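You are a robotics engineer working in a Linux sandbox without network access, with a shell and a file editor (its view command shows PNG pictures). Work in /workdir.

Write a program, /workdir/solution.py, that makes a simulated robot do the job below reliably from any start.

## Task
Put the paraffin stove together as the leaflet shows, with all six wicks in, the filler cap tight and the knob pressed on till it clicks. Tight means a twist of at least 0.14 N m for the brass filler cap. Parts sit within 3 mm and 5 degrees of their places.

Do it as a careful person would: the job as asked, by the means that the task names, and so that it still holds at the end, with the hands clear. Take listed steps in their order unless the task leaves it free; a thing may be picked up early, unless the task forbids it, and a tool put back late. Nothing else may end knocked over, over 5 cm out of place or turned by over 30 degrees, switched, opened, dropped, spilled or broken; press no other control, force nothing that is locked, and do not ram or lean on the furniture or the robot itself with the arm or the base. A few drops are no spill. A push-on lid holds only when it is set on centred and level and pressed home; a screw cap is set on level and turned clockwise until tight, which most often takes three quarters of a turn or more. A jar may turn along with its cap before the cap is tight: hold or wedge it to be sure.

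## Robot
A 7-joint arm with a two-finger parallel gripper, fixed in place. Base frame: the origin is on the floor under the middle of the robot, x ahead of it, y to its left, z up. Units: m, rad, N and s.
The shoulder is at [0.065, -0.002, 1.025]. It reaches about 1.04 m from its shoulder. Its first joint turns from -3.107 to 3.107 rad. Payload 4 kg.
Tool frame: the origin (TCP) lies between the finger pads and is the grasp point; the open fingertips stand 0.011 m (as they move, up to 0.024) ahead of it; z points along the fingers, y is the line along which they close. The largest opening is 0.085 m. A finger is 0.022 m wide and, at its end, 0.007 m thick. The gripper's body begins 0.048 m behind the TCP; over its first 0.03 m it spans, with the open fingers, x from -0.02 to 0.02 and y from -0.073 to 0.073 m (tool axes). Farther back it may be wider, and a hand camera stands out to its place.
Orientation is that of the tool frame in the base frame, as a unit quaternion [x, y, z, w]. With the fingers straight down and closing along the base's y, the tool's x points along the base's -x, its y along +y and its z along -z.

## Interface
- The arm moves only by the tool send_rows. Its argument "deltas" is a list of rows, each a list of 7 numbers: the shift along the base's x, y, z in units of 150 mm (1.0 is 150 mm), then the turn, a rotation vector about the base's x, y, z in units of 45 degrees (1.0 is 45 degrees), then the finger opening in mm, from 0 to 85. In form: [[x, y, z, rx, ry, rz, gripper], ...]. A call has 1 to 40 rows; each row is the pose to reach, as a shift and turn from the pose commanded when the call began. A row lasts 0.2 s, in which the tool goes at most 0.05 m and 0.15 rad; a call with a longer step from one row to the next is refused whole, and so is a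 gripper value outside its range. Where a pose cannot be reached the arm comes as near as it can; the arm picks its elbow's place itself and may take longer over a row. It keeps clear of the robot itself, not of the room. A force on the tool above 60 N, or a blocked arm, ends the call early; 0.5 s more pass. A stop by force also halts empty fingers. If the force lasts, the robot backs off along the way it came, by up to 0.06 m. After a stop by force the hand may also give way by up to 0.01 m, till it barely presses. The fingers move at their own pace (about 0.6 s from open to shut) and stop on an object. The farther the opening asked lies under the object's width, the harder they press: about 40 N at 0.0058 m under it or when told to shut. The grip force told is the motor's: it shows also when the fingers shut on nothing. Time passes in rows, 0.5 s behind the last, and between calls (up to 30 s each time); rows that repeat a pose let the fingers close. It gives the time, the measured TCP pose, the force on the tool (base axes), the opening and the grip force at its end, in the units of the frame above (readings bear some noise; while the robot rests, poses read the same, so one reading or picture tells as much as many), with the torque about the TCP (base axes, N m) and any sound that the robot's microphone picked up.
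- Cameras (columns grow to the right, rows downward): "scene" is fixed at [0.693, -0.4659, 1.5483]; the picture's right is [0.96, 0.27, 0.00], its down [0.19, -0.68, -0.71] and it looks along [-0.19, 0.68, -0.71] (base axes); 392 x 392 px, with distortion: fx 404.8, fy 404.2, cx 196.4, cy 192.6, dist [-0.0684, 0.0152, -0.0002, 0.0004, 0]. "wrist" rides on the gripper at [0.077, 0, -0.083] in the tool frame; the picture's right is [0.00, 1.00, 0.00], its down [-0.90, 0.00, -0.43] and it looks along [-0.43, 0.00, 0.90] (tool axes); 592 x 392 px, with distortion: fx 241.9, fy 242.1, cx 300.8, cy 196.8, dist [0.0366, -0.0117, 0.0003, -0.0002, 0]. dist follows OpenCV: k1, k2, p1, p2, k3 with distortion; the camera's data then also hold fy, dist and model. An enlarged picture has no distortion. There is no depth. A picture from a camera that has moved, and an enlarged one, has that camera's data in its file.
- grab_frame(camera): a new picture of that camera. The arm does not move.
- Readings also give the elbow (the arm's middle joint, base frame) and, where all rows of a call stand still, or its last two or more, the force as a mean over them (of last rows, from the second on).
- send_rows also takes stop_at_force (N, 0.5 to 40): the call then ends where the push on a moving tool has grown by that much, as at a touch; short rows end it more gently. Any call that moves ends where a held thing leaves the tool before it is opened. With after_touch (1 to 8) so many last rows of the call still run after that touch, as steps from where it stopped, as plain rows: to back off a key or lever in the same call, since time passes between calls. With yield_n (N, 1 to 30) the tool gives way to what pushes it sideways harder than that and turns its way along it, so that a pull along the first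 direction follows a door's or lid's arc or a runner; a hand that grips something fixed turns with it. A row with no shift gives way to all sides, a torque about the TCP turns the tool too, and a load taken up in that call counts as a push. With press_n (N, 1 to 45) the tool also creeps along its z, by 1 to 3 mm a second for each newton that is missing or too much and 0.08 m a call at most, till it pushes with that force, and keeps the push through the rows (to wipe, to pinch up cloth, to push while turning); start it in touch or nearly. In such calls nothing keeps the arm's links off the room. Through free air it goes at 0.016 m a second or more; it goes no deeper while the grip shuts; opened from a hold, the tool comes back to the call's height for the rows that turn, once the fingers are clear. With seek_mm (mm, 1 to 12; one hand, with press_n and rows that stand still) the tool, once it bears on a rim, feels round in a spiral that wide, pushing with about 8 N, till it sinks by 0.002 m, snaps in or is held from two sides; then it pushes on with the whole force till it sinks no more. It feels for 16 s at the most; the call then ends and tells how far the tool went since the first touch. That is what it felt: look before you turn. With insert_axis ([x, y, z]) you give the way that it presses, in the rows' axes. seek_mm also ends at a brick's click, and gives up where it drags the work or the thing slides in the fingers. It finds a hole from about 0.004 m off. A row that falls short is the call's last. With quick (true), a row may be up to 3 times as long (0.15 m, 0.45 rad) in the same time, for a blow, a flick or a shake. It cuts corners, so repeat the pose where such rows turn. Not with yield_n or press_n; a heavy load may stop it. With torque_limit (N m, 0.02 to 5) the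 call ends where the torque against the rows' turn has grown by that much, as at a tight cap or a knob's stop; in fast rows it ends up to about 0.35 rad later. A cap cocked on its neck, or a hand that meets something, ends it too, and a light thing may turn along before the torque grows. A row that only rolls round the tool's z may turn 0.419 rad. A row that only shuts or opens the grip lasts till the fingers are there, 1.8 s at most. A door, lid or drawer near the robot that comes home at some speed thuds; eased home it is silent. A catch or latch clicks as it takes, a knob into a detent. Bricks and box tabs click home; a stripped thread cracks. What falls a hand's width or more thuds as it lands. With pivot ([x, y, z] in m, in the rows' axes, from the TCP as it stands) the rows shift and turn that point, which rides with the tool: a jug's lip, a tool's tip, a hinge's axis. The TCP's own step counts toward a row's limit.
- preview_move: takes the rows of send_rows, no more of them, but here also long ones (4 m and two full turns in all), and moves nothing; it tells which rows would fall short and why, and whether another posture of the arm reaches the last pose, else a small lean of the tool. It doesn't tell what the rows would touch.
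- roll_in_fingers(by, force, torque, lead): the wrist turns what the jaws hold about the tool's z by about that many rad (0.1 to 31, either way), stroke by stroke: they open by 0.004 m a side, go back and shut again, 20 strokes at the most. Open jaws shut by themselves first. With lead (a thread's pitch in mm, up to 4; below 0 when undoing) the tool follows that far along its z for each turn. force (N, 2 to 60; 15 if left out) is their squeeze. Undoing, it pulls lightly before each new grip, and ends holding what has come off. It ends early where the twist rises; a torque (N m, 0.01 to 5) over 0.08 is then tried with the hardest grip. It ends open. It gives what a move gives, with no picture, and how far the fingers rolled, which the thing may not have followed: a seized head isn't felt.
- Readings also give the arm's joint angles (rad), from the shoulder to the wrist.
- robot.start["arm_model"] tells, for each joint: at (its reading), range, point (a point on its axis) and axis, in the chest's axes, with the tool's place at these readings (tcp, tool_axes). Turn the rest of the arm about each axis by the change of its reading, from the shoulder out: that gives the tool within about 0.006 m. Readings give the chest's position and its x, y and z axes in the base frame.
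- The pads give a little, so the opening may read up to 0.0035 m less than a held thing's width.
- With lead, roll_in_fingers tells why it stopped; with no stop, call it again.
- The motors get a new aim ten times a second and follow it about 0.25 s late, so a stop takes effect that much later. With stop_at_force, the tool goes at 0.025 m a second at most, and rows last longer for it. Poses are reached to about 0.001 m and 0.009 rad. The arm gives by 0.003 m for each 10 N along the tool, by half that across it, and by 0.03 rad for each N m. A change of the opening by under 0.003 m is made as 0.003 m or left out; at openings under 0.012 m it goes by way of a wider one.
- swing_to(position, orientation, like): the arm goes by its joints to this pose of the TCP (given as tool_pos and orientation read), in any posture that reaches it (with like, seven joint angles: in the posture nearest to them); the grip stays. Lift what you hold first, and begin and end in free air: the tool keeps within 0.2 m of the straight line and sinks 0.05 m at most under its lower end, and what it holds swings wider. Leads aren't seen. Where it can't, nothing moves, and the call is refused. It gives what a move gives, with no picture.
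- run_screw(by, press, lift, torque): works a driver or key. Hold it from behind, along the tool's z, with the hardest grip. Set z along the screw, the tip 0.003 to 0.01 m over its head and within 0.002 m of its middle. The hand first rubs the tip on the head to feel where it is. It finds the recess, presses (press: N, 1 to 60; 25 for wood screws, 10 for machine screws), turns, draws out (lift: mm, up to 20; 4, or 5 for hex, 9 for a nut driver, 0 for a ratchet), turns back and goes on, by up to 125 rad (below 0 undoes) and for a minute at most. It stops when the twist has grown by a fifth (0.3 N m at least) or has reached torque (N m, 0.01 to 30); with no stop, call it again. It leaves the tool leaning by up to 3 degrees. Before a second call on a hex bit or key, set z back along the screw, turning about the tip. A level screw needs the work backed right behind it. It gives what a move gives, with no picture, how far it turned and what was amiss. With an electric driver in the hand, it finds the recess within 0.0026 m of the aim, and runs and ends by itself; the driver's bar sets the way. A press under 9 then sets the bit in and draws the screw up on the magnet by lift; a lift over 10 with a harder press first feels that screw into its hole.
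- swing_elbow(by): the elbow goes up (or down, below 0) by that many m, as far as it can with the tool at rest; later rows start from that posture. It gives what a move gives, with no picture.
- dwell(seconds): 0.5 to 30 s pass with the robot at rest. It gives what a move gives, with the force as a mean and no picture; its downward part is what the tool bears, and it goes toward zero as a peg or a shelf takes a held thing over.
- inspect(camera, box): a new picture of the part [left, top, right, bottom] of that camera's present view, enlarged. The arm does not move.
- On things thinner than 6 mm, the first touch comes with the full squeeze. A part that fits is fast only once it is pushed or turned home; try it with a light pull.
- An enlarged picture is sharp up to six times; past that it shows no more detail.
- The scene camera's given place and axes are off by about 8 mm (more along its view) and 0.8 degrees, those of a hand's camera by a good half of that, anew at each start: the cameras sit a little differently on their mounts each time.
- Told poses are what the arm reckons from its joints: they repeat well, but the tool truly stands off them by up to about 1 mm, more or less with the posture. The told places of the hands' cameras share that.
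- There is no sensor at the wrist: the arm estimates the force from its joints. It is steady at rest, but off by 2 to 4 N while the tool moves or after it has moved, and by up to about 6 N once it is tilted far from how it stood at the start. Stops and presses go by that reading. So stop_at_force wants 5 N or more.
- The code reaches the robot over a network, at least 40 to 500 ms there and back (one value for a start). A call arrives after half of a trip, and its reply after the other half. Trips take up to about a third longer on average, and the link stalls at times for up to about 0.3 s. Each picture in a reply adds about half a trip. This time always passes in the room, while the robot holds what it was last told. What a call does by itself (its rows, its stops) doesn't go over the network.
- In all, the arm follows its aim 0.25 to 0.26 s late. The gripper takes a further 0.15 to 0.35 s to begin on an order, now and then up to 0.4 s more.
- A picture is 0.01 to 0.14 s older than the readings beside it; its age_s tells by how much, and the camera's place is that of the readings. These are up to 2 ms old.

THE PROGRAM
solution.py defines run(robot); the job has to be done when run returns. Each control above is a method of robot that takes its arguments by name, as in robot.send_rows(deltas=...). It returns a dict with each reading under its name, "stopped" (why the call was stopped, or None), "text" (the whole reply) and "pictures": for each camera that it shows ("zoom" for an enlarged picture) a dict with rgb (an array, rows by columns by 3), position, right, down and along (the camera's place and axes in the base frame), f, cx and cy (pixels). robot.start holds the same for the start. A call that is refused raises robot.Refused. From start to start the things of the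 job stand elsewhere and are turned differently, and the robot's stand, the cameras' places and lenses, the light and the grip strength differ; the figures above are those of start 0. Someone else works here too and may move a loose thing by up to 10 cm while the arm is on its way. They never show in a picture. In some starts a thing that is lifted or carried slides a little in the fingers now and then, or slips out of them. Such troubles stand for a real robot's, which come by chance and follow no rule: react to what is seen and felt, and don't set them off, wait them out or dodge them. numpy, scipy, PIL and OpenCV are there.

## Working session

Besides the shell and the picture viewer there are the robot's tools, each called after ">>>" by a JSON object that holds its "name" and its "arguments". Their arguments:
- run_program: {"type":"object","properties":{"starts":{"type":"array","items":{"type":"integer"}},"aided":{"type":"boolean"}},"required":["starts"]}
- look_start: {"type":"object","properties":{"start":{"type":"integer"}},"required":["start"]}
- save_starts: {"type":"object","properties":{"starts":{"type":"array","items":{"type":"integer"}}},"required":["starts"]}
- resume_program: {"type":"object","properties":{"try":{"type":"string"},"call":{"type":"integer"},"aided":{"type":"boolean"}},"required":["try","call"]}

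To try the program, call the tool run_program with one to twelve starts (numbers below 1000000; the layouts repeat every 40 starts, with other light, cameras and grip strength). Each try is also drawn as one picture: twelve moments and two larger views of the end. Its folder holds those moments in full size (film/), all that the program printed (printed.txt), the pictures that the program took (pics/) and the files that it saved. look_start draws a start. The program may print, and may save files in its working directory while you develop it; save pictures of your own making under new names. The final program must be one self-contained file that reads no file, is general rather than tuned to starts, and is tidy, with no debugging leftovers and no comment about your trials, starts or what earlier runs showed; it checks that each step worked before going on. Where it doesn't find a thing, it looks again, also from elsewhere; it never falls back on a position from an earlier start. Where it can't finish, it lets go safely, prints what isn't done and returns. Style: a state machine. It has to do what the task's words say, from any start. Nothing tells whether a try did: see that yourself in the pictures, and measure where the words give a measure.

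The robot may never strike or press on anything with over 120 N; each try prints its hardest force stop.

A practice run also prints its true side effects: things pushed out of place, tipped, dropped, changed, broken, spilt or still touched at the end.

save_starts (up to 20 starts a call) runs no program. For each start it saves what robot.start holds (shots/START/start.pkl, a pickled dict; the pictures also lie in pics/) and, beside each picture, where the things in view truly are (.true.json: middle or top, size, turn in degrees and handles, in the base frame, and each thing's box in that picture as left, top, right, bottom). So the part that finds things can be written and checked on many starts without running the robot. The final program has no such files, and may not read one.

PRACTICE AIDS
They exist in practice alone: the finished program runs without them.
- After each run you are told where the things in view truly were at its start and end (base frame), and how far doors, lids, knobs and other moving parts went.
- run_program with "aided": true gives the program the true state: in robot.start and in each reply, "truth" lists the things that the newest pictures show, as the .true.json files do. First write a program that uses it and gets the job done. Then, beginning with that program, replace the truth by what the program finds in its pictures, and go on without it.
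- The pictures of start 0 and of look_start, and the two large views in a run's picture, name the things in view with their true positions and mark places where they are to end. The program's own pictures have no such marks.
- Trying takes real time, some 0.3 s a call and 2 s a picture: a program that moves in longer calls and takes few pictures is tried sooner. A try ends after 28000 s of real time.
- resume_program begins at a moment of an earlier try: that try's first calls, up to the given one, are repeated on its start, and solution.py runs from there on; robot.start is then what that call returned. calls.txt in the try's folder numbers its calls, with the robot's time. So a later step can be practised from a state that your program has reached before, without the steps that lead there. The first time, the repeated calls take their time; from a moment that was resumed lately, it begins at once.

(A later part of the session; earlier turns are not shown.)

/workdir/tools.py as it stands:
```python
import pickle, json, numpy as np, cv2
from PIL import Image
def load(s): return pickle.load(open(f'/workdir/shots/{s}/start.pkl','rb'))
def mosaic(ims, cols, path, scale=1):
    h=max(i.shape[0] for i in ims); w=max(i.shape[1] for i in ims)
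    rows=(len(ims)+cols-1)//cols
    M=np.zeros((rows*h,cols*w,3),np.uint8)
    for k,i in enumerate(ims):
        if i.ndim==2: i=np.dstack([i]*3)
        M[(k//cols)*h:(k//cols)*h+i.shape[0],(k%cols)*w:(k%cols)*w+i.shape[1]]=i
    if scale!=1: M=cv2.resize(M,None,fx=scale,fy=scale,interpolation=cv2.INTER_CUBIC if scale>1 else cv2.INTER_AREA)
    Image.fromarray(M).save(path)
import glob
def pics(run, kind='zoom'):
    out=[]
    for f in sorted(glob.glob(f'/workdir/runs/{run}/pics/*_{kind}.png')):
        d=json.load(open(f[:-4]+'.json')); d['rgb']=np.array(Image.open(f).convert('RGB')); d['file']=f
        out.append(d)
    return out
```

```bash
cd /workdir; cat src/f_room.py src/g_eyes.py
```

```text
# ---------------------------------------------------------------- the room, and ways through it

class Thing:
    """Something on the table. Its pose is None while it is not known where it is."""

    def __init__(self, kind, pose=None):
        self.kind, self.shape, self.pose = kind, kind.shape, pose
        self.base = None    # the tank or rack that it stands in
        self.step = None    # the step that it has completed

    @property
    def rods(self):
        return place_rods(self.pose, self.shape.rods)

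    @property
    def skin(self):
        return apply(self.pose, self.shape.skin)

    @property
    def middle(self):
        return self.skin.mean(0)


class Room:
    """What is known of the table and the things on it."""

    def __init__(self):
        self.table = 0.74   # the usual height, till it is measured
        self.tank, self.rack = Thing(TANK), Thing(RACK)
        self.parts = [Thing(step.kind) for step in STEPS]
        self.held = []
        self.clutter = NO_RODS

    def known(self, without=()):
        return [t for t in (self.tank, self.rack, *self.parts) if t.pose is not None and t not in without]

    def rods(self, without=()):
        return np.vstack([NO_RODS, *(thing.rods for thing in self.known(without))])

    def obstacles(self, without=()):
        return np.vstack([self.rods(without), self.clutter])

    def relocate(self, thing, pose):
        """Gives a thing a new pose and takes along what stands in it."""
        for part in self.parts:
            if part.base is thing and part.pose is not None and thing.pose is not None:
                part.pose = pose @ inverse(thing.pose) @ part.pose
        thing.pose = pose

    def seated(self, kind=None):
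        return [part for part in self.parts if part.step is not None and kind in (None, part.kind)]

    def loose(self, kind=None):
        return [part for part in self.parts if part.step is None and kind in (None, part.kind)]

    def stove(self):
        """The shape of the tank with all that sits on it."""
        shape = Shape()
        for thing in (self.tank, *self.seated()):
            shape.include(thing.shape, inverse(self.tank.pose) @ thing.pose if thing.step else np.eye(4))
        return shape

    def seat(self, step):
        """Where the step's part belongs. The pan support goes where the ring truly lies."""
        seat = self.tank.pose @ frame(step.seat * MM)
        for ring in self.seated(RING) if step.kind is PAN else ():
            seat[:2, 3] = ring.pose[:2, 3]
        return seat

    def map_clutter(self, views):
        """Fences off whatever else stands on the table, as high as the pictures allow it to be."""
        step, levels = 0.01, np.arange(0, 0.31, 0.02)
        points = grid(0.7, step) + at_height(origin(self.tank.pose), self.table)
        square = (round(len(points) ** 0.5),) * 2
        rods = self.rods()
        gaps = (norm(points[:, None, :2] - rods[:, :2]) - rods[:, 8]).min(1)
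        seeds = points[(gaps > 0.012) & (gaps < 0.024)]
        empty, seen = np.zeros((len(levels), len(points)), bool), np.zeros(len(points), bool)
        for view in views:
            visible = seeds[view.unhidden(seeds, rods)]
            bare = view.region_of(visible[view.looks("grey", visible)])
            red, _, blue = cv2.split(view.smooth)
            low = cv2.erode((red > 1.75 * blue + 5).astype(np.uint8), np.ones((3, 3))) > 0
            for k, level in enumerate(levels):
                pixels = view.project(points + UP * level)
                inside = np.nonzero(view.holds(pixels))[0]
                inside = inside[view.unhidden(points[inside] + UP * level, NO_RODS if k else rods)]
                columns, rows = pixels[inside].astype(int).T
                empty[k, inside] |= bare[rows, columns] | (low[rows, columns] & (k > 0))
                seen[inside] |= k == 0
        shadows = (norm(points[:, None, :2] - rods[:, :2]) - 1.25 * rods[:, 8]).min(1) < 0.018
        free = (empty[0] | shadows).reshape(square)
        taken = ndimage.binary_opening(seen.reshape(square) & ~free, np.ones((3, 3)))
        fence = np.nonzero((taken & ndimage.binary_dilation(free, iterations=3)).ravel())[0]
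        toward_robot = points[fence] + np.linspace(0.03, 0.3, 28)[:, None, None] * unit(SHOULDER - points[fence])
        cells = np.clip((toward_robot - points[0])[..., :2] / step, 0, square[0] - 1).round().astype(int)
        fence = fence[empty[0].reshape(square)[cells[..., 0], cells[..., 1]].any(0)]
        heights = np.where(empty.any(0), levels[empty.argmax(0)], levels[-1])
        self.clutter = np.array([[*points[k], *UP, heights[k], 0, step / 2] for k in fence]).reshape(-1, 9)
        self.bare_table = points[empty[0]]


def near(rods, point, distance):
    return rods[norm(rods[:, :2] - point[:2]) < distance + rods[:, 8]]


def crowding(balls, rods):
    """A cost that grows as these balls come near the rods, and steeply once they would touch."""
    rods = near(rods, balls[0, :3], 0.25)
    if not len(rods):
        return 0.0
    gaps = (rod_distances(balls[:, :3], rods).min(1) - balls[:, 3]) / MM
    wanted = 7 + balls[:, 3] / MM * 0.6
    return 3 * (np.maximum(1 - gaps / wanted, 0) ** 2).max() + np.clip(1 - gaps.min(), 0, 30)


def lift_needed(balls, rods, table, margin):
    """How far these balls have to rise to pass over the rods and the table with this margin."""
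    lift = (table + margin + balls[:, 3] - balls[:, 2]).max()
    rods = near(rods, balls[0, :3], 0.35)
    span = rods[:, 3:6] * rods[:, 6:7]
    tops = rods[:, 2] + np.maximum(span[:, 2], 0) + rods[:, 8] * norm(rods[:, 3:5])
    aside = norm(balls[:, None, :2] - (rods[:, :2] + span[:, :2] / 2)) - rods[:, 8] - norm(span[:, :2]) / 2
    room = (balls[:, 3:] + margin) ** 2 - np.maximum(aside, 0) ** 2
    rise = tops + np.sqrt(np.maximum(room, 0)) - balls[:, 2:3]
    return max(lift, rise[room > 0].max(initial=-np.inf))


def upper_hull(heights):
    hull = np.array(heights, float)
    for a, b in product(range(len(hull)), repeat=2):
        if b > a + 1:
            hull[a:b + 1] = np.maximum(hull[a:b + 1], np.linspace(heights[a], heights[b], b - a + 1))
    return hull


def route(start, goal, balls, rods, table, margin=14 * MM):
    """Tool poses that lead up from the start and over everything to a point straight above the goal."""
    length = max(flat_distance(origin(start), origin(goal)), 0.1 * turn_along(blend(start, goal, np.linspace(0, 1, 5))))
    shares = np.linspace(0, 1, int(length / 0.018) + 2)
    inward = -compass(azimuth_of((origin(start) + origin(goal)) / 2))
    choices = []
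    for bow in (0, 0.04, 0.08, 0.14, 0.2):
        poses = [moved(pose, inward * bow * np.sin(np.pi * share))
                 for pose, share in zip(blend(start, goal, shares), shares)]
        needed = np.array([pose[2, 3] + lift_needed(place_balls(pose, balls), rods, table, margin) for pose in poses])
        needed = np.max([needed, np.r_[needed[1:], goal[2, 3]], np.r_[start[2, 3], needed[:-1]]], axis=0)
        poses = [moved(pose, UP * (z - pose[2, 3])) for pose, z in zip(poses, upper_hull(needed))]
        out_of_reach = sum(np.isinf(strain(pose)) for pose in poses[1:])
        choices.append((out_of_reach + needed.max() + bow, poses))
        if not out_of_reach and needed.max() < table + 0.38:
            break
    return min(choices, key=lambda choice: choice[0])[1]


def thin_out(poses, step):
    """Leaves out poses of a route that lie so close to their neighbours that one row covers both."""
    kept = [poses[0]]
    for pose, following in zip(poses[1:], poses[2:]):
        bend = abs(2 * pose[2, 3] - kept[-1][2, 3] - following[2, 3])
        if norm(origin(following) - origin(kept[-1])) > step or turn_along([kept[-1], following]) > ROW_TURN or bend > 0.004:
            kept.append(pose)
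    return kept + [poses[-1]]


def symmetric_turns(period):
    return np.arange(0, 2 * np.pi - 1e-6, period or 15 * DEG)


def best_setting(kind, held, seat, rods):
    """The turn on its seat that suits the hand best for a part held so: the cost and the tool's pose."""
    balls, choices = hand_balls(kind.release), []
    for turn in symmetric_turns(kind.symmetry):
        tool = seat @ spin(turn) @ inverse(held)
        cost = strain(tool) + strain(moved(tool, UP * 0.07))
        choices.append((cost + crowding(place_balls(tool, balls), rods) if np.isfinite(cost) else cost, tool))
    return min(choices, key=lambda choice: choice[0])


def grips_on(thing, table):
    """Ways to grip a thing as it lies: what each costs in itself, its family, and the tool's pose."""
    kind = thing.kind
    tip = fingertip(kind.width)
    for (rank, lean), (side, contact) in product(enumerate(kind.leans), enumerate(kind.contacts)):
        for turn in symmetric_turns(kind.grip_turn):
            tool = thing.pose @ spin(turn) @ hand_down(contact, 0, lean) @ frame(UP * (GRIP_DEPTH - tip))
            lowest = tool[2, 3] + tip * tool[2, 2] - 0.011 * abs(tool[2, 0])
            family = (rank, side, turn if kind.symmetry else 0)
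            yield 0.25 * rank, family, moved(tool, UP * max(table + kind.floor - lowest, 0))


def best_grip(thing, seat, room, avoid=()):
    """The tool pose in which to grip a thing so that it can be both lifted and set on its seat."""
    rods = room.obstacles(without=[thing])
    balls, settings, choices = hand_balls(thing.kind.opening), {}, []
    for cost, family, tool in grips_on(thing, room.table):
        cost += strain(tool) + strain(moved(tool, UP * 0.05))
        if np.isfinite(cost):
            if family not in settings:
                settings[family] = best_setting(thing.kind, inverse(tool) @ thing.pose, seat, rods)[0]
            cost += sum(2 for other in avoid if turn_along([tool, other]) < 0.5)
            choices.append((cost + settings[family] + crowding(place_balls(tool, balls), rods), tool))
    return min(choices, key=lambda choice: choice[0], default=(np.inf, None))


def viewpoint(point, distance, heading, arm, room, slant=16 * DEG):
    """A tool pose from which the wrist camera looks down on a point, clear of the fingers, with about this heading."""
    sight_line = apply(frame(rotvec=(0, -12 * DEG, 0)), UP)
    rods, balls, choices = room.obstacles(), hand_balls(arm.opening), []
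    for turn, pitch in product(np.arange(-90, 91, 15) * DEG, np.arange(0, 51, 8) * DEG):
        tool = hand_down((0, 0, 0), heading + turn, pitch)
        tool = moved(tool, point - apply(tool, origin(arm.camera_in_tool) + sight_line * distance))
        cost = strain(tool) + 1.5 * abs(turn) + 3 * abs(pitch - slant)
        if np.isfinite(cost):
            choices.append((cost + crowding(place_balls(tool, balls), rods), tool))
    if not choices:
        raise Trouble("no place to look from")
    return min(choices, key=lambda choice: choice[0])[1]


# ---------------------------------------------------------------- looking for things

SURE, LIKELY = 0.45, 0.33       # scores at which a match counts, from near by and from afar


def rack_holes(pose):
    return [pose @ frame((hole + UP * 5) * MM) for hole in RACK_HOLES]


class Eyes:
    """Keeps the room up to date with the cameras."""

    def __init__(self, arm, room):
        self.arm, self.room = arm, room

    def go_to(self, tool):
        """Takes the empty hand over everything to a pose."""
        arm, room = self.arm, self.room
        way = route(arm.tool, tool, hand_balls(arm.opening), room.obstacles(), room.table)
        arm.move(*thin_out(way, 0.04), tool, step=0.045)

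    def look_at(self, point, distance, heading=None, slant=16 * DEG):
        heading = azimuth_of(point) if heading is None else heading
        self.go_to(viewpoint(point, distance, heading, self.arm, self.room, slant))

    def cells_round(self, centre, radius):
        """The squares of the table within reach and within this radius."""
        cells = grid(radius, CELL) + at_height(centre, self.room.table)
        return [cell for cell in cells
                if flat_distance(cell, centre) < radius + CELL / 2 and flat_distance(cell, SHOULDER) < 1.0]

    # ---- the tank

    def green_places(self, view):
        """Where a picture shows large green things, the largest first."""
        green = COLOURS["green"](*cv2.split(view.smooth)).astype(np.uint8)
        _, _, stats, centres = cv2.connectedComponentsWithStats(cv2.morphologyEx(green, cv2.MORPH_CLOSE, np.ones((7, 7))))
        order = [k for k in np.argsort(-stats[:, cv2.CC_STAT_AREA]) if k and stats[k, cv2.CC_STAT_AREA] > 150]
        places = view.on_plane(centres[order], self.room.table + 0.06)
        return [place for place in places if 0.25 < flat_distance(place, SHOULDER) < 0.95][:3]

    def spot_tank(self):
        """Looks for the bare tank, at any height near the table's, among the green things in the wrist's view."""
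        view = self.arm.photo()
        stances = [frame(UP * lift, UP * turn) for lift in (-0.025, 0, 0.025) for turn in np.arange(0, 360, 12) * DEG]
        cells = [at_height(place, self.room.table) for place in self.green_places(view)]
        for rough in scan([view], TANK.shape, stances, cells, 3 * MM, 2):
            found = self.apparent_tank(self.arm.photo(apply(rough.pose, TANK.shape.skin), 0.02), rough.pose, (0, 120, 240))
            if found.score > SURE:
                return found.pose
        return None

    def apparent_tank(self, view, pose, turns=(0,)):
        """The pose at which the tank appears in one picture, whatever the error of the camera's mount."""
        poses = [moved(pose, UP * lift * MM) @ spin((turn + trim) * DEG)
                 for lift in (-12, -6, 0, 6, 12) for turn in turns for trim in (-4, 0, 4)]
        rough = best_match([view], TANK.shape, poses, grid(0.021, 1.5 * MM), 1.5 * MM)
        return fit([view], TANK.shape, rough.pose, (5, 5, 8, 1, 1, 3), reaches=(2, 1.5, 1, 0.6))

    def calibrate(self):
        """Sees the tank from several sides, and so learns the camera's mount and the table's height."""
        room, views, apparent = self.room, [], []
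        for turn, distance, slant in ((0, 0.3, 48), (75, 0.26, 40), (0, 0.2, 0), (-75, 0.26, 40)):
            deck = apply(room.tank.pose, UP * DECK * MM)
            self.look_at(deck, distance, azimuth_of(deck) + turn * DEG, slant * DEG)
            views.append(self.arm.photo(room.tank.skin, 0.012))
            apparent.append(self.apparent_tank(views[-1], room.tank.pose).pose)
        level = frame(origin(apparent[0]), UP * yaw(apparent[0]))
        found = fit(views, TANK.shape, level, (20, 20, 20, 0.05, 0.05, 3), apparent=apparent)
        if min(match([view], TANK.shape, found.pose).score for view in views) < 0.55:
            self.arm.mount.offset = np.eye(4)
            return False
        room.tank.pose, room.table = found.pose, found.pose[2, 3]
        return True

    def measure_stove(self, views, blockers=NO_RODS):
        """Finds the tank again near its last place. Tells whether it is there."""
        room, stove = self.room, self.room.stove()
        blockers = np.vstack([blockers, room.rods(without=[room.tank, *room.seated(), *room.held])])
        found = settle(views, stove, room.tank.pose, 8 * MM, 4 * DEG, blockers)
        if found.score < LIKELY:
            return False
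        if not room.seated(RING):
            blockers = np.vstack([blockers, *(part.rods for part in room.seated())])
            found = fit(views, TANK.shape, found.pose, (0.7, 0.7, 0.2, 0, 0, 0.5), blockers=blockers, reaches=(0.8, 0.5))
        room.relocate(room.tank, moved(found.pose, UP * (room.table - found.pose[2, 3])))
        return True

    def refind_stove(self, blockers=NO_RODS):
        """Searches the wrist's whole view for the tank after it has been moved."""
        room, stove, view = self.room, self.room.stove(), self.arm.photo()
        stances = [spin(yaw(room.tank.pose) + turn * DEG) for turn in range(-56, 57, 8)]
        for rough in scan([view], stove, stances, self.cells_round(origin(room.tank.pose), 0.12), 4 * MM, 1, blockers):
            last = room.tank.pose
            room.relocate(room.tank, rough.pose)
            if self.measure_stove([self.arm.photo(room.tank.skin, 0.02)], blockers):
                return True
            room.relocate(room.tank, last)
        return False

    # ---- the loose parts

    def free_at(self, thing, pose):
        """Whether a thing at this pose would keep out of all others."""
        rods = self.room.rods(without=[thing, *(part for part in self.room.parts if part.base is thing)])
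        return not len(rods) or np.percentile(rod_distances(apply(pose, thing.shape.skin), rods).min(1), 15) > -2 * MM

    def find_standing(self, thing, views, cells):
        """Searches these cells for a thing that stands on the table."""
        kind = thing.kind
        stances = [spin(turn) for turn in np.arange(0, kind.symmetry or 1e-6, 10 * DEG)]
        turn, step = (6 * DEG, 5 * MM) if kind.symmetry else (0, 2.5 * MM)
        found = [settle(views, kind.shape, rough.pose, 8 * MM, turn) for rough in scan(views, kind.shape, stances, cells, step, 6 if kind is RACK else 3)]
        if kind is RACK:
            found = [Match(min(m.score + 0.1, max(best_match(views, k.shape, rack_holes(m.pose), grid(2 * MM, MM)).score for k in (WICK, LEG)) + 0.1), m.pose) for m in found]
        best = max((m for m in found if self.free_at(thing, m.pose)), key=lambda m: m.score, default=Match(0, None))
        if best.score < LIKELY:
            return False
        self.room.relocate(thing, moved(best.pose, UP * (self.room.table - best.pose[2, 3])))
        return True

    def read_rack(self):
        """Sees which holes of the rack hold legs and which wicks."""
        room, rack = self.room, self.room.rack
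        for part in room.parts:
            if part.base is rack:
                part.pose = part.base = None
        facing = azimuth_of(origin(rack.pose))
        self.look_at(apply(rack.pose, UP * 0.04), 0.3,
                     facing + wrap(yaw(rack.pose) + np.pi / 2 - facing, np.pi))
        views = [self.arm.photo(np.vstack([rack.skin, rack.skin + UP * 0.13]), 0.005)]
        rack.pose = settle(views, RACK.shape, rack.pose, 8 * MM, 4 * DEG).pose
        holes = rack_holes(rack.pose)
        for kind in (LEG, WICK):
            blockers = room.rods()
            found = [settle(views, kind.shape, hole, 3 * MM, blockers=blockers) for hole in holes]
            wanted = [part for part in room.loose(kind) if part.pose is None]
            for part, best in zip(wanted, sorted(found, key=lambda m: -m.score)):
                if best.score > 0.18:
                    part.pose, part.base = best.pose, rack
                    holes = [hole for hole in holes if flat_distance(origin(hole), origin(best.pose)) > 0.02]

    def survey(self, round_number):
        """Looks over the table on both sides of the tank for all that is missing; each round from other places."""
        arm, room = self.arm, self.room
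        tank = origin(room.tank.pose)
        across = yaw(room.tank.pose) + np.pi / 2
        across = across if abs(wrap(across - azimuth_of(tank))) < 40 * DEG else azimuth_of(tank)
        shift = ((0, 0), (0.12, -0.08), (-0.12, 0.06))[round_number % 3]
        wide, close = [], []
        for aside, ahead in np.add([(0.33, 0.1), (0.1, 0.02), (-0.18, 0.07), (-0.4, 0.02)], shift):
            point = tank + compass(across + np.pi / 2) * aside + compass(across) * ahead
            self.look_at(point, 0.44, across)
            wide.append(arm.photo())
            for depth in (-0.12, 0.08):
                close.append(arm.photo([point + compass(across) * depth], 0.17))
        cells = [cell for cell in self.cells_round(tank, 0.7) if any(v.holds(v.project(cell), -40) for v in close)]
        for thing in (*room.loose(), room.rack):
            if thing.pose is None and thing.kind not in (WICK, LEG):
                self.find_standing(thing, close, cells)
        if room.rack.pose is not None and any(part.pose is None for part in room.loose(WICK) + room.loose(LEG)):
            self.read_rack()
        room.map_clutter(wide)

    def measure_loose(self, part, reach=8 * MM):
        """Measures a loose part near its last place. Tells whether it is there."""
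        views = [self.arm.photo(part.skin, reach + 4 * MM)]
        turn = 4 * DEG if part.kind.symmetry else 0
        found = settle(views, part.shape, part.pose, reach, turn, self.room.rods(without=[part]))
        if found.score > SURE:
            part.pose = found.pose
        return found.score > SURE

    def measure_held(self, part, held):
        """The pose of the part in the tool's frame; None if it is not seen near the pose held."""
        arm = self.arm
        pose = arm.tool @ held
        pads = arm.tool @ frame(UP * (fingertip(arm.width) - GRIP_DEPTH))
        views = [arm.photo(apply(pose, part.shape.skin), 0.008)]
        best = Match(0, pose)
        for turn, reach in ((0, 0), (2, 4), (20, 14)):
            poses = [turned(pose, pads[:3, 1] * angle * DEG, origin(pads)) for angle in np.arange(-turn, turn + 1, 2)]
            rough = best_match(views, part.shape, poses, grid(reach * MM, MM, pads[:3, 0], pads[:3, 2]), 1.2 * MM)
            found = fit(views, part.shape, rough.pose, (2, 0.6, 2, 1.5, 3, 1.5), pads)
            if found.score > best.score + 0.08 or not turn:
                best = found
        return inverse(arm.tool) @ best.pose if best.score > 0.15 else None

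    def measure_seated(self, part, step):
        """Measures a part that has been let go on its seat. Gives its score."""
        arm, room = self.arm, self.room
        views = [arm.photo(part.skin, 0.01)]
        blockers = room.rods(without=[part])
        rough = match(views, part.shape, part.pose, grid(4 * MM, MM), MM, blockers)
        found = fit(views, part.shape, rough.pose, (1, 1, 0.2, 1, 1, 2 if part.kind.symmetry else 0), blockers=blockers)
        return found
```

```bash
cd /workdir; cat src/h_job.py; cat exp/hooks.py; cat show.py sub.py; cat dev.py
```

```text
# ---------------------------------------------------------------- the job

CAP_TORQUE, CAP_LEAD, CAP_TIGHT = 0.25, 2.0, 88 * MM
KNOB_HOME = 88.3 * MM


class Job:
    """The state machine. Each state is a method that gives the next state, or None at the end."""

    def __init__(self, robot):
        self.robot = robot
        self.arm, self.room = Arm(robot), Room()
        self.eyes = Eyes(self.arm, self.room)
        self.step = self.part = self.grip = self.held = None
        self.failures, self.surveys = 0, 0

    def run(self):
        state = self.find_tank
        while state:
            try:
                state = state()
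            except (Trouble, self.robot.Refused) as trouble:
                print(f"{state.__name__}: {trouble}")
                return

    def find_tank(self):
        arm, eyes, room = self.arm, self.eyes, self.room
        rise = [lift for lift in np.arange(0, room.table + 0.42 - arm.tool[2, 3], 0.02)
                if np.isfinite(strain(moved(arm.tool, UP * lift)))]
        arm.move(moved(arm.tool, UP * max(rise, default=0)))
        all_round = [at_height(SHOULDER + 0.55 * compass(angle * DEG), room.table) for angle in (45, 0, 90, -45, -90)]
        for place in eyes.green_places(arm.scene()) + all_round:
            arm.swing_to(viewpoint(place, 0.42, azimuth_of(place), arm, room))
            room.tank.pose = eyes.spot_tank()
            if room.tank.pose is not None and eyes.calibrate():
                return self.survey
        raise Trouble("the tank is not to be seen")

    def survey(self):
        self.eyes.survey(self.surveys)
        self.surveys += 1
        return self.choose_part

    def choose_part(self):
        room = self.room
        todo = [step for step in STEPS if not any(part.step is step for part in room.parts)]
        if not todo:
            return self.finish
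        self.step = todo[0]
        known = [part for part in room.loose(self.step.kind) if part.pose is not None]
        if not known:
            if self.surveys > 2:
                raise Trouble("not found")
            return self.survey
        self.part = min(known, key=lambda part: (part.base is room.rack, flat_distance(part.middle, room.tank.middle)))
        return self.approach

    def approach(self):
        arm, room, part = self.arm, self.room, self.part
        cost, grip = best_grip(part, room.seat(self.step), room)
        if np.isinf(cost):
            raise Trouble("no grip within reach")
        arm.opening = part.kind.opening
        planned = part.pose
        self.eyes.go_to(moved(grip, UP * 0.045))
        if not self.eyes.measure_loose(part):
            part.pose = None
            return self.search_near(planned)
        self.grip = part.pose @ inverse(planned) @ grip
        return self.take_hold

    def search_near(self, pose):
        arm, eyes, room, part = self.arm, self.eyes, self.room, self.part
        eyes.look_at(origin(pose), 0.33)
        views = [arm.photo([origin(pose)], 0.2)]
        if part.base is room.rack:
            if eyes.find_standing(room.rack, views, eyes.cells_round(origin(room.rack.pose), 0.13)):
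                eyes.read_rack()
        else:
            eyes.find_standing(part, views, eyes.cells_round(origin(pose), 0.13))
        self.failures += 1
        if self.failures > 3:
            raise Trouble("too many failures")
        return self.choose_part

    def take_hold(self):
        arm, part = self.arm, self.part
        arm.move(moved(self.grip, UP * 0.028))
        if arm.feel(self.grip, 8):
            raise Trouble("the hand met something")
        arm.set_opening(0)
        if not max(part.kind.width - 3 * MM, 0.8 * MM) < arm.width < part.kind.width + 3 * MM:
            raise Trouble("the fingers did not close on the part")
        arm.holding = True
        self.held = inverse(arm.tool) @ moved(part.pose, self.grip[:3, 1] * (self.grip[:3, 1] @ (origin(arm.tool) - origin(self.grip))))
        part.base, self.room.held = None, [part]
        return self.carry

    def load(self):
        """Balls that fill the hand and the part in it."""
        skin = apply(self.held, self.part.shape.skin)
        return np.vstack([hand_balls(self.arm.width), np.c_[skin, np.full(len(skin), 2 * MM)]])

    def carry(self):
        arm, room, part = self.arm, self.room, self.part
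        rods = room.obstacles(without=[part])
        cost, setting = best_setting(part.kind, self.held, room.seat(self.step), rods)
        way = route(arm.tool, setting, self.load(), rods, room.table, 12 * MM)
        arm.move(way[0], step=0.012)
        arm.move(*thin_out(way, 0.03), step=0.032)
        return self.line_up

    def tool_for(self, height):
        """The tool pose that holds the part level and straight over its seat, its foot at this height."""
        pose, seat = self.arm.tool @ self.held, self.room.seat(self.step)
        pose = turned(pose, swing(axis(pose), UP), origin(pose))
        if self.part.kind.symmetry:
            pose = turned(pose, UP * wrap(yaw(seat) - yaw(pose), self.part.kind.symmetry), origin(pose))
        return moved(pose, at_height(origin(seat), self.room.table + height) - origin(pose)) @ inverse(self.held)

    def measure_both(self):
        arm, eyes, room, part = self.arm, self.eyes, self.room, self.part
        held = eyes.measure_held(part, self.held)
        if held is None:
            raise Trouble("the part is not seen in the hand")
        self.held, part.pose = held, arm.tool @ held
        views = [arm.photo(room.tank.skin, 0.01), arm.photo([origin(room.seat(self.step))], 0.04)]
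        if not eyes.measure_stove(views, part.rods) and not eyes.refind_stove(part.rods):
            raise Trouble("the tank is not seen")

    def line_up(self):
        arm, room, part, step = self.arm, self.room, self.part, self.step
        hover = (step.entry + 5) * MM
        for _ in range(6):
            self.measure_both()
            wanted = self.tool_for(hover)
            off = origin(wanted @ self.held) - origin(part.pose)
            if norm(off[:2]) > 0.012:
                return self.carry
            if norm(off[:2]) < 1.2 * MM and abs(off[2]) < 4 * MM and angle_between(axis(part.pose), UP) < 1.2 * DEG:
                break
            if off[2] < -6 * MM and norm(off[:2]) > 2 * MM:
                arm.move(moved(wanted, -UP * off[2]), step=0.01)
            arm.move(wanted, step=0.008)
        return self.lower

    def lower(self):
        arm, room, part, step = self.arm, self.room, self.part, self.step
        seat = step.seat[2] * MM
        arm.feel(self.tool_for(seat + (1.5 if step.slack > 5 else -2) * MM))
        part.pose = arm.tool @ self.held
        if part.pose[2, 3] - room.table > seat + step.slack * MM:
            arm.move(moved(arm.tool, UP * (room.table + (step.entry + 5) * MM - part.pose[2, 3])), step=0.005)
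            self.failures += 1
            if self.failures > 3:
                raise Trouble("it does not go in")
            return self.line_up
        return self.let_go

    def let_go(self):
        arm, room, part = self.arm, self.room, self.part
        arm.sounds.clear()
        arm.set_opening(part.kind.release)
        arm.move(moved(arm.tool, UP * 0.045), step=0.01)
        room.held = []
        part.pose = moved(part.pose, origin(room.seat(self.step)) - origin(part.pose))
        return self.check_seat

    def check_seat(self):
        room, part = self.room, self.part
        found = self.eyes.measure_seated(part, self.step)
        part.pose, part.base, part.step = found.pose, room.tank, self.step
        self.failures = 0
        return {KNOB: self.press_knob, CAP: self.tighten_cap}.get(part.kind, self.choose_part)

    def upright_over(self, point, opening, pitches):
        """The tool pose, as steep as can be reached, with its fingertips at this point."""
        rods, balls, choices = self.room.obstacles(without=[self.part]), hand_balls(opening), []
        for pitch, turn in product(pitches, np.arange(-90, 91, 15) * DEG):
            tool = hand_down(point, azimuth_of(point) + turn, pitch) @ frame(-UP * fingertip(opening))
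            cost = strain(tool) + strain(moved(tool, UP * 0.03)) + 10 * pitch
            choices.append((cost + crowding(place_balls(tool, balls), rods), tool))
        return min(choices, key=lambda choice: choice[0])[1]

    def press_knob(self):
        arm, part = self.arm, self.part
        tool = self.upright_over(apply(part.pose, UP * 18 * MM), 0, np.arange(0, 21, 4) * DEG)
        tool = moved(tool, compass(heading_of(tool)) * 8 * MM * (abs(tool[2, 0]) > 0.01) + UP * 0.011 * abs(tool[2, 0]))
        arm.set_opening(0)
        arm.move(moved(tool, UP * 0.02), moved(tool, UP * 0.004), step=0.015)
        arm.nudge(np.zeros(3))
        rest, inward = arm.force.copy(), -compass(azimuth_of(origin(tool)))
        arm.feel(moved(tool, -UP * 0.004), 5)
        for push in (8, 14, 20, 26, 32, 38, 44, 50, 50):
            if arm.has_heard("snap"):
                break
            missing = UP * push - (arm.force - rest)
            arm.nudge((-missing * (0.3, 0.3, 0.65) + inward * missing[2] * 0.1) * MM)
        arm.move(moved(arm.tool, UP * 0.05), step=0.01)
        if not arm.has_heard("snap"):
            raise Trouble("the knob did not click")
        part.pose[2, 3] = self.room.table + KNOB_HOME
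        return self.choose_part

    def tighten_cap(self):
        arm, part = self.arm, self.part
        tool = self.upright_over(apply(part.pose, UP * 3 * MM), CAP.width, [0])
        arm.opening = CAP.opening
        arm.move(moved(tool, UP * 0.03))
        arm.move(moved(tool, UP * 0.018))
        if arm.feel(tool, 8):
            raise Trouble("the hand met something")
        tight = arm.screw(3.5, CAP_TORQUE, CAP_LEAD)
        arm.set_opening(CAP.opening)
        arm.move(moved(arm.tool, UP * 0.045), step=0.01)
        part.pose[2, 3] = self.room.table + CAP_TIGHT
        part.pose = self.eyes.measure_seated(part, self.step).pose
        if not tight:
            raise Trouble("the cap did not get tight")
        return self.choose_part

    def finish(self):
        self.eyes.look_at(apply(self.room.tank.pose, UP * 0.2), 0.22)
        print("The stove is complete.")


def run(robot):
    Job(robot).run()


# ======== development hooks
import pickle, time, functools
np.set_printoptions(precision=1, suppress=True, linewidth=200)
DEV = dict(job=None, n=0, log=[], t0=time.process_time(), clock=0, calls=0)
def _pose_txt(p):
    j = DEV['job']; z = j.room.table
    return '(%.1f %.1f %.1f) tilt %.1f yaw %.1f' % (p[0,3]*1e3, p[1,3]*1e3, (p[2,3]-z)*1e3, angle_between(axis(p), UP)/DEG, yaw(p)/DEG)
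def _state(name):
    f = getattr(Job, name)
    @functools.wraps(f)
    def g(self, *a):
        DEV['job'] = self
        print('>>', name, self.step.kind.name if self.step else '', 't=%.0f cpu=%.0f call=%d' % (DEV['clock'], time.process_time()-DEV['t0'], DEV['calls']))
        if name in ('choose_part','recover'): _save(self)
        return f(self, *a)
    setattr(Job, name, g)
def _save(job):
    r = job.room; T = [r.tank, r.rack, *r.parts]
    pickle.dump(dict(mount=job.arm.mount.offset, table=r.table, clutter=r.clutter, bare=getattr(r,'bare_table',None), opening=job.arm.opening,
        things=[(t.pose, T.index(t.base) if t.base else None, [s is t.step for s in STEPS].index(True) if t.step else None) for t in T]), open('state_%04d.pkl' % DEV['calls'], 'wb'))
for _n, _f in list(vars(Job).items()):
    if callable(_f) and _f.__code__.co_argcount == 1 and _n not in ('run', 'load') and not _n.startswith('_'): _state(_n)
_read0 = Arm._read
def _read(self, r):
    DEV['clock'] = r.get('clock', 0)
    extra = [l for l in r.get('text','').split('\n') if l and l.split(':')[0] not in ('clock','tool_pos','orientation','wrist_force','moment','gripper_width','grasp_force','joint angles','elbow','chest position','chest axes','mean force') and 'joints allow' not in l]
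    out = _read0(self, r)
    if r.get('stopped') or r.get('heard') or 'out of reach' in r.get('text',''):
        print('   !!', (r.get('stopped') or '').replace('the force on the tool changed by as much as was asked; the commanded pose now lies on the row\'s line, as far along as the tool got','TOUCH'), '|', r.get('heard'), '| F', self.force, 'w %.1f' % (self.width*1e3), 'tcp', origin(self.tool)*1e3, 'q', np.array(r['joint angles']), [e[:150] for e in extra if not e.startswith(('stopped','heard'))])
    DEV['q'] = r.get('joint angles')
    return out
Arm._read = _read
_photo0 = Arm.photo
def _photo(self, *a, **k):
    v = _photo0(self, *a, **k); v.n = DEV['n']; DEV['n'] += 1; DEV.setdefault('photos', []).append(dict(tool=v.tool, width=v.width, truth=DEV.get('truth'), clock=DEV['clock'], tag=DEV.get('tag')))
    return v
Arm.photo = _photo
def _names(shape):
    return ([k.name for k in (TANK,RACK,KNOB,CAP,WICK,INNER,OUTER,CHIMNEY,LEG,RING,PAN) if k.shape is shape] + ['stove'])[0]
_fit0 = fit
def fit(views, shape, pose, play, pivot=None, blockers=NO_RODS, **k):
    r = _fit0(views, shape, pose, play, pivot, blockers, **k)
    ns = [getattr(v,'n',-1) for v in views]
    print('     fit', _names(shape), 'v', ns if len(ns)<4 else '%d..%d'%(ns[0],ns[-1]), 'score %.2f' % r.score, _pose_txt(r.pose))
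    DEV['log'].append(dict(name=_names(shape), views=[(getattr(v,'n',-1), v.tool, v.width) for v in views], start=pose, pose=r.pose, score=r.score, play=play, pivot=pivot, blockers=blockers.astype(np.float32), mount=views[0].mount.offset))
    return r
_bg0 = best_grip
def best_grip(thing, *a, **k):
    c, t = _bg0(thing, *a, **k)
    if t is not None: print('     grip cost %.2f rel %.0f pitch %.0f' % (c, wrap(heading_of(t)-azimuth_of(origin(t)))/DEG, np.arcsin(t[2,0])/DEG), _pose_txt(thing.pose))
    return c, t
_nudge0 = Arm.nudge
def _nudge(self, s):
    _nudge0(self, s); print('     nudge', s*1e3, 'F', self.force, 'z %.1f' % (self.tool[2,3]*1e3))
Arm.nudge = _nudge
class _Counter:
    def __init__(s, r): s._r = r
    def __getattr__(s, n):
        a = getattr(s._r, n)
        if n in ('Refused', 'start'): return a
        def f(**k):
            DEV['calls'] += 1
            r = a(**k)
            if r.get('truth') is not None: DEV['truth'] = r['truth']
            return r
        return f
TN = {'knob':'red wick knob','filler cap':'brass filler cap','wick':'cotton wick','inner sleeve':'inner burner sleeve','outer sleeve':'outer burner sleeve','chimney':'green chimney','leg':'stove leg','top ring':'black top ring','pan support':'pan support','tank':'stove tank'}
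HH = {'knob':18,'filler cap':17,'wick':54,'inner sleeve':60,'outer sleeve':70,'chimney':95,'leg':147,'top ring':16.6,'pan support':31,'tank':100}
def _true(kind, pose):
    T = DEV.get('truth') or []
    T = T.get('things', []) if isinstance(T, dict) else T
    c = apply(pose, UP * HH[kind.name] / 2e3)
    L = [t for t in T if t['name'] == TN[kind.name]]
    if not L: return 'no truth'
    t = min(L, key=lambda t: norm(t['centre'] - c))
    return 'true-est %s tilt %s yaw %s ft %s' % ((t['centre'] - c) * 1e3, t['tilt'], t['yaw'], t['foot_top_z'])
_mh0 = Eyes.measure_held
def _mh(self, part, held):
    r = _mh0(self, part, held)
    print('     HELD prior:', _true(part.kind, self.arm.tool @ held), 'w %.1f' % (self.arm.width*1e3), '| post:', _true(part.kind, self.arm.tool @ r)[:28] if r is not None else None)
    return r
Eyes.measure_held = _mh
def _run(self):
    state = self.find_tank
    while state:
        try: state = state()
        except (Trouble, self.robot.Refused) as t:
            print('TROUBLE', state.__name__, self.step and self.step.kind.name, t)
            if self.part is None: return
            p = origin(self.arm.tool); self.robot.dwell(seconds=1.5); self.arm.set_opening(self.part.kind.release); self.arm.move(moved(self.arm.tool, UP*.05))
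            self.room.held = []; self.room.parts.remove(self.part); STEPS[:] = [s for s in STEPS if s is not self.step]
            self.eyes.look_at(at_height(p, self.room.table), .36); self.arm.photo(); print('  after:', _true(self.part.kind, frame(p)), 'from', p*1e3)
            self.failures = 0; self.part = None
            state = self.choose_part
Job.run = _run
def run(robot):
    try:
        job = Job(_Counter(robot)); DEV['job'] = job
        job.run()
    finally:
        pickle.dump(DEV['log'], open('fits.pkl', 'wb'))
        pickle.dump(DEV.get('photos'), open('photos.pkl', 'wb'))
        print(' ' * 3000)
"""show.py run name [view numbers]: overlays logged fits"""
from dev import *
def shape_of(name):
    return {k.name:k.shape for k in (TANK,RACK,KNOB,CAP,WICK,INNER,OUTER,CHIMNEY,LEG,RING,PAN)}.get(name,TANK.shape)
class Run:
    def __init__(s,run):
        s.dir=glob.glob(f'/workdir/runs/{run}*')[0] if '_' not in run else f'/workdir/runs/{run}'
        s.files=sorted(glob.glob(s.dir+'/pics/*_zoom.png')); s.log=pickle.load(open(s.dir+'/fits.pkl','rb'))
        s.info={}
        for e in s.log:
            for n,t,w in e['views']: s.info[n]=(t,w)
        s.photos=pickle.load(open(s.dir+'/photos.pkl','rb')) if glob.glob(s.dir+'/photos.pkl') else []
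        for n,p in enumerate(s.photos): s.info[n]=(p['tool'],p['width'])
        s.mount=Mount(); s.mount.offset=s.log[-1]['mount']
    def view(s,n):
        f=s.files[n]; d=json.load(open(f[:-4]+'.json')); d['rgb']=np.array(Image.open(f).convert('RGB'))
        t,w=s.info.get(n,(None,None))
        return View(d,s.mount,t,w)
    def fits(s,n,name=None): return [e for e in s.log if n in [v[0] for v in e['views']] and name in (None,e['name'])]
if __name__=='__main__':
    R=Run(sys.argv[1]); ims=[]
    for a in sys.argv[2:]:
        n,_,k=a.partition(':'); n=int(n); v=R.view(n); F=R.fits(n)
        if k=='-' or not F: ims.append(v.rgb.copy())
        else:
            F=[F[int(k)]] if k else [max(F,key=lambda e:e['score'])]
            ims.append(draw(v,[(shape_of(e['name']),e['pose']) for e in F],blockers=F[0]['blockers']))
        cv2.putText(ims[-1],a,(5,20),0,.6,(255,255,0),2)
    mosaic(ims,2 if len(ims)<=4 else 3,'/workdir/tmp/show.png',1 if len(ims)<=4 else .8)
def sub(f,a,b,n=1):
    f=f if '/' in f else [x for x in __import__('glob').glob('/workdir/src/*.py') if x.split('/')[-1].startswith(f)][0]
    s=open(f).read(); assert a in s,(f,a); open(f,'w').write(s.replace(a,b) if n==0 else s.replace(a,b,n))
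import sys,glob,time; sys.path.insert(0,'/workdir')
for f in sorted(glob.glob('/workdir/src/*.py')): exec(compile(open(f).read(),f,'exec'))
from tools import *
np.set_printoptions(precision=2,suppress=True,linewidth=170)
def mkview(d,mount):
    T=np.eye(4); T[:3,:3]=d['R']; T[:3,3]=d['p']
    return View(d,mount,T,d['w'])
def draw(v,items,s=1,blockers=NO_RODS,im=None):
    if im is None: im=cv2.resize(v.rgb,None,fx=s,fy=s,interpolation=cv2.INTER_CUBIC)
    for shape,pose in items:
        _,local,_,_=v.edges_of(shape,pose,blockers)
        for u in v.pixels(local):
            if abs(u).max()<5000: cv2.circle(im,tuple(int(a) for a in np.round((u+.5)*s-.5)),1,(255,0,255),-1)
    return im
```

View /workdir/start0/pics/000_scene.png

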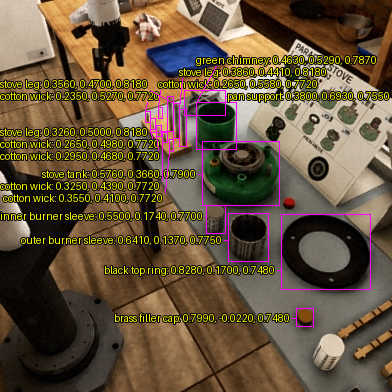

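```bash
cd /workdir; ls runs | tail -30; ls runs/019_start6 runs/019_start6/pics | head -60; cat exp/sides.py; cat tools.py; python - <<'E'
import pickle
for r in ('019_start6','019_start13'):
    P=pickle.load(open(f'/workdir/runs/{r}/photos.pkl','rb'))
    print(r,[(i,p['tag']) for i,p in enumerate(P) if p['tag']])
E
```

```text
011_start9
012_start0
013_start0
013_start1
013_start2
013_start3
013_start4
013_start5
013_start6
013_start7
013_start8
013_start9
014_start9
015_start9
016_start2
016_start3
016_start9
017_start0
017_start2
017_start3
017_start9
018_start0
018_start3
018_start4
018_start5
018_start9
019_start11
019_start13
019_start6
019_start7
runs/019_start6:
calls.txt
film
film.png
fits.pkl
photos.pkl
pics
printed.txt
solution.py

runs/019_start6/pics:
000_scene.json
000_scene.png
000_wrist.json
000_wrist.png
002_scene.json
002_scene.png
005_zoom.json
005_zoom.png
006_zoom.json
006_zoom.png
009_zoom.json
009_zoom.png
012_zoom.json
012_zoom.png
015_zoom.json
015_zoom.png
018_zoom.json
018_zoom.png
021_zoom.json
021_zoom.png
022_zoom.json
022_zoom.png
023_zoom.json
023_zoom.png
025_zoom.json
025_zoom.png
026_zoom.json
026_zoom.png
027_zoom.json
027_zoom.png
030_zoom.json
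030_zoom.png
031_zoom.json
031_zoom.png
032_zoom.json
032_zoom.png
034_zoom.json
034_zoom.png
035_zoom.json
035_zoom.png
036_zoom.json
036_zoom.png
039_zoom.json
039_zoom.png
042_zoom.json
042_zoom.png
047_zoom.json
047_zoom.png
051_zoom.json

def _run(self):
    arm, room, eyes = self.arm, self.room, self.eyes
    self.find_tank(); self.survey()
    def shots(thing, tag):
        DEV['tag'] = (tag, thing.kind.name, thing.pose.copy()); arm.photo(thing.skin, .008); DEV['tag'] = None
    # low side views of standing things
    for thing in [room.tank] + [room.loose(k)[0] for k in (INNER, OUTER, CHIMNEY, RING, PAN)]:
        for turn in (-70, 70):
            best = []
            for t, pitch in product(np.arange(-30, 31, 15) * DEG, np.arange(-40, -9, 10) * DEG):
                tool = hand_down((0,0,0), azimuth_of(thing.middle) + turn * DEG + t, pitch)
                tool = moved(tool, thing.middle - apply(tool, origin(arm.camera_in_tool) + unit([0.1,0,1]) * .3))
                c = strain(tool) + crowding(place_balls(tool, hand_balls(arm.opening)), room.obstacles()) + pitch * 2
                best.append((c, tool))
            c, tool = min(best, key=lambda b: b[0])
            if np.isfinite(c): eyes.go_to(tool); shots(thing, 'side')
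    # cap torque
    self.step = STEPS[1]; self.part = room.loose(CAP)[0]; s = self.approach
    while s != self.tighten_cap: s = s()
    part = self.part
    tool = self.upright_over(apply(part.pose, UP * 3 * MM), CAP.width, [0]); arm.opening = CAP.opening
    arm.move(moved(tool, UP * 0.03)); arm.move(moved(tool, UP * 0.018)); arm.feel(tool, 8)
    r = arm._read(self.robot.roll_in_fingers(by=20, force=20, torque=0.07, lead=2)); print('LOG roll', r['text'][-130:].replace('\n', '|'), r['moment'])
    arm.opening = arm.width
    def tank():
        eyes.measure_stove([arm.photo(room.tank.skin, .01)]); return 'tank yaw %.1f' % (yaw(room.tank.pose) / DEG)
    print('LOG', tank())
    arm.set_opening(0)
    for k in range(9):
        r = arm._read(self.robot.send_rows(deltas=[[0,0,0,0,0,-3/45*min(k,1),0]] * 3)); print('LOG turn', k * 3, 'M', np.round(r['moment'], 3).tolist(), 'F', r['wrist_force'], tank())
    arm.set_opening(CAP.opening); print('LOG open', self.robot.dwell(seconds=.5)['moment']); arm.move(moved(arm.tool, UP * 0.045), step=0.01)
    # undersides: show the held part to nobody, tip it over and let it fall from low
    for kind in (KNOB, INNER, WICK, LEG):
        self.step = [s for s in STEPS if s.kind is kind][0]; self.part = part = room.loose(kind)[0]
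        try:
            if self.approach() != self.take_hold: continue
            self.take_hold()
            spot = apply(room.tank.pose, [0.0, -0.14, 0]) + compass(yaw(room.tank.pose)) * {KNOB:.07, INNER:-.07, WICK:0, LEG:0}[kind]
            spot = apply(room.tank.pose, [.16, .03, 0]) if kind is KNOB else apply(room.tank.pose, [-.33, .0, 0]) if kind is INNER else apply(room.tank.pose, [.3, .03, 0]) if kind is WICK else apply(room.tank.pose, [-.3, .05, 0])
            goal = hand_down(spot + UP * (.075 if kind is not LEG else .16), azimuth_of(spot) + 80 * DEG, -45 * DEG)
            arm.move(*route(arm.tool, goal, self.load(), room.obstacles([part]), room.table), step=.03); arm.move(goal)
            arm.set_opening(kind.opening + .01); room.held = []; part.pose = None
        except Trouble as t: print('LOG', t); arm.set_opening(kind.opening)
        spot = at_height(origin(arm.tool), room.table); arm.move(moved(arm.tool, UP * .06)); arm.opening = .085
        for turn, slant in ((0, 16), (70, 40), (-70, 40), (60, -10), (-60, -10)):
            eyes.look_at(spot, .26, azimuth_of(spot) + turn * DEG, slant * DEG); DEV['tag'] = ('drop', kind.name, spot); arm.photo([spot], .09); DEV['tag'] = None
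Job.run = _run
import pickle, json, numpy as np, cv2
from PIL import Image
def load(s): return pickle.load(open(f'/workdir/shots/{s}/start.pkl','rb'))
def mosaic(ims, cols, path, scale=1):
    h=max(i.shape[0] for i in ims); w=max(i.shape[1] for i in ims)
    rows=(len(ims)+cols-1)//cols
    M=np.zeros((rows*h,cols*w,3),np.uint8)
    for k,i in enumerate(ims):
        if i.ndim==2: i=np.dstack([i]*3)
        M[(k//cols)*h:(k//cols)*h+i.shape[0],(k%cols)*w:(k%cols)*w+i.shape[1]]=i
    if scale!=1: M=cv2.resize(M,None,fx=scale,fy=scale,interpolation=cv2.INTER_CUBIC if scale>1 else cv2.INTER_AREA)
    Image.fromarray(M).save(path)
import glob
def pics(run, kind='zoom'):
    out=[]
    for f in sorted(glob.glob(f'/workdir/runs/{run}/pics/*_{kind}.png')):
        d=json.load(open(f[:-4]+'.json')); d['rgb']=np.array(Image.open(f).convert('RGB')); d['file']=f
        out.append(d)
    return out
019_start6 [(19, ('side', 'tank', array([[ 7.11269814e-01,  7.02919071e-01, -1.75005944e-04,
         4.41938456e-01],
       [-7.02919092e-01,  7.11269807e-01, -1.12659021e-04,
         3.56464972e-01],
       [ 4.52862697e-05,  2.03145980e-04,  9.99999978e-01,
         7.40328553e-01],
       [ 0.00000000e+00,  0.00000000e+00,  0.00000000e+00,
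         1.00000000e+00]]))), (20, ('side', 'tank', array([[ 7.11269814e-01,  7.02919071e-01, -1.75005944e-04,
         4.41938456e-01],
       [-7.02919092e-01,  7.11269807e-01, -1.12659021e-04,
         3.56464972e-01],
       [ 4.52862697e-05,  2.03145980e-04,  9.99999978e-01,
         7.40328553e-01],
       [ 0.00000000e+00,  0.00000000e+00,  0.00000000e+00,
         1.00000000e+00]]))), (21, ('side', 'inner sleeve', array([[1.        , 0.        , 0.        , 0.55266976],
       [0.        , 1.        , 0.        , 0.06921697],
       [0.        , 0.        , 1.        , 0.74032855],
       [0.        , 0.        , 0.        , 1.        ]]))), (22, ('side', 'inner sleeve', array([[1.        , 0.        , 0.        , 0.55266976],
       [0.        , 1.        , 0.        , 0.06921697],
       [0.        , 0.        , 1.        , 0.74032855],
       [0.        , 0.        , 0.        , 1.        ]]))), (23, ('side', 'outer sleeve', array([[1.        , 0.        , 0.        , 0.47837502],
       [0.        , 1.        , 0.        , 0.1584117 ],
       [0.        , 0.        , 1.        , 0.74032855],
       [0.        , 0.        , 0.        , 1.        ]]))), (24, ('side', 'outer sleeve', array([[1.        , 0.        , 0.        , 0.47837502],
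       [0.        , 1.        , 0.        , 0.1584117 ],
       [0.        , 0.        , 1.        , 0.74032855],
       [0.        , 0.        , 0.        , 1.        ]]))), (25, ('side', 'chimney', array([[1.        , 0.        , 0.        , 0.30809945],
       [0.        , 1.        , 0.        , 0.5079406 ],
       [0.        , 0.        , 1.        , 0.74032855],
       [0.        , 0.        , 0.        , 1.        ]]))), (26, ('side', 'chimney', array([[1.        , 0.        , 0.        , 0.30809945],
       [0.        , 1.        , 0.        , 0.5079406 ],
       [0.        , 0.        , 1.        , 0.74032855],
       [0.        , 0.        , 0.        , 1.        ]]))), (27, ('side', 'top ring', array([[ 0.97701667, -0.21316292,  0.        ,  0.6715681 ],
       [ 0.21316292,  0.97701667,  0.        ,  0.16224044],
       [ 0.        ,  0.        ,  1.        ,  0.74032855],
       [ 0.        ,  0.        ,  0.        ,  1.        ]]))), (28, ('side', 'top ring', array([[ 0.97701667, -0.21316292,  0.        ,  0.6715681 ],
       [ 0.21316292,  0.97701667,  0.        ,  0.16224044],
       [ 0.        ,  0.        ,  1.        ,  0.74032855],
       [ 0.        ,  0.        ,  0.        ,  1.        ]]))), (29, ('side', 'pan support', array([[ 0.80729672, -0.59014575,  0.        ,  0.20753807],
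       [ 0.59014575,  0.80729672,  0.        ,  0.65145509],
       [ 0.        ,  0.        ,  1.        ,  0.74032855],
       [ 0.        ,  0.        ,  0.        ,  1.        ]])))]
019_start13 [(19, ('side', 'tank', array([[ 7.10180549e-01,  7.04019559e-01,  2.21336781e-04,
         5.11573770e-01],
       [-7.04019554e-01,  7.10180579e-01, -1.09135666e-04,
         2.87862206e-01],
       [-2.34022727e-04, -7.83193945e-05,  9.99999970e-01,
         7.39675280e-01],
       [ 0.00000000e+00,  0.00000000e+00,  0.00000000e+00,
         1.00000000e+00]]))), (20, ('side', 'tank', array([[ 7.10180549e-01,  7.04019559e-01,  2.21336781e-04,
         5.11573770e-01],
       [-7.04019554e-01,  7.10180579e-01, -1.09135666e-04,
         2.87862206e-01],
       [-2.34022727e-04, -7.83193945e-05,  9.99999970e-01,
         7.39675280e-01],
       [ 0.00000000e+00,  0.00000000e+00,  0.00000000e+00,
         1.00000000e+00]]))), (21, ('side', 'inner sleeve', array([[1.        , 0.        , 0.        , 0.59086035],
       [0.        , 1.        , 0.        , 0.00226246],
       [0.        , 0.        , 1.        , 0.73967528],
       [0.        , 0.        , 0.        , 1.        ]]))), (22, ('side', 'inner sleeve', array([[1.        , 0.        , 0.        , 0.59086035],
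       [0.        , 1.        , 0.        , 0.00226246],
       [0.        , 0.        , 1.        , 0.73967528],
       [0.        , 0.        , 0.        , 1.        ]]))), (23, ('side', 'outer sleeve', array([[1.        , 0.        , 0.        , 0.54719855],
       [0.        , 1.        , 0.        , 0.08960979],
       [0.        , 0.        , 1.        , 0.73967528],
       [0.        , 0.        , 0.        , 1.        ]]))), (24, ('side', 'outer sleeve', array([[1.        , 0.        , 0.        , 0.54719855],
       [0.        , 1.        , 0.        , 0.08960979],
       [0.        , 0.        , 1.        , 0.73967528],
       [0.        , 0.        , 0.        , 1.        ]]))), (25, ('side', 'chimney', array([[1.        , 0.        , 0.        , 0.37867363],
       [0.        , 1.        , 0.        , 0.47367656],
       [0.        , 0.        , 1.        , 0.73967528],
       [0.        , 0.        , 0.        , 1.        ]]))), (26, ('side', 'chimney', array([[1.        , 0.        , 0.        , 0.37867363],
       [0.        , 1.        , 0.        , 0.47367656],
       [0.        , 0.        , 1.        , 0.73967528],
       [0.        , 0.        , 0.        , 1.        ]]))), (27, ('side', 'top ring', array([[ 0.31303376, -0.949742  ,  0.        ,  0.74751211],
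       [ 0.949742  ,  0.31303376,  0.        ,  0.06360855],
       [ 0.        ,  0.        ,  1.        ,  0.73967528],
       [ 0.        ,  0.        ,  0.        ,  1.        ]])))]
```

```bash
cd /workdir; python show.py 019_start6 19:- 21:- 23:- 25:- 27:- 29:- ; head -c 1500 runs/019_start6/printed.txt | head -5; ls runs/017_start9; cat runs/017_start9/calls.txt | head -5
```

```text
>> find_tank  t=0 cpu=0 call=0
     fit tank v [1] score 0.72 (439.7 353.4 0.6) tilt 0.4 yaw -44.7
     fit tank v [2] score 0.81 (439.3 354.0 -1.7) tilt 0.6 yaw -44.7
     fit tank v [3] score 0.77 (442.9 353.9 -2.4) tilt 0.7 yaw -44.8
     fit tank v [4] score 0.69 (438.6 355.1 -0.5) tilt 0.4 yaw -44.6
calls.txt
film
film.png
fits.pkl
pics
printed.txt
solution.py
state_0031.pkl
state_0043.pkl
state_0055.pkl
state_0072.pkl
state_0119.pkl
state_0163.pkl
state_0204.pkl
state_0222.pkl
state_0244.pkl
state_0262.pkl
state_0280.pkl
state_0298.pkl
state_0316.pkl
state_0386.pkl
state_0446.pkl
state_0468.pkl
state_0485.pkl
1 1.0 s send_rows
2 1.1 s grab_frame
3 9.1 s swing_to
4 9.1 s inspect
5 11.6 s inspect
```

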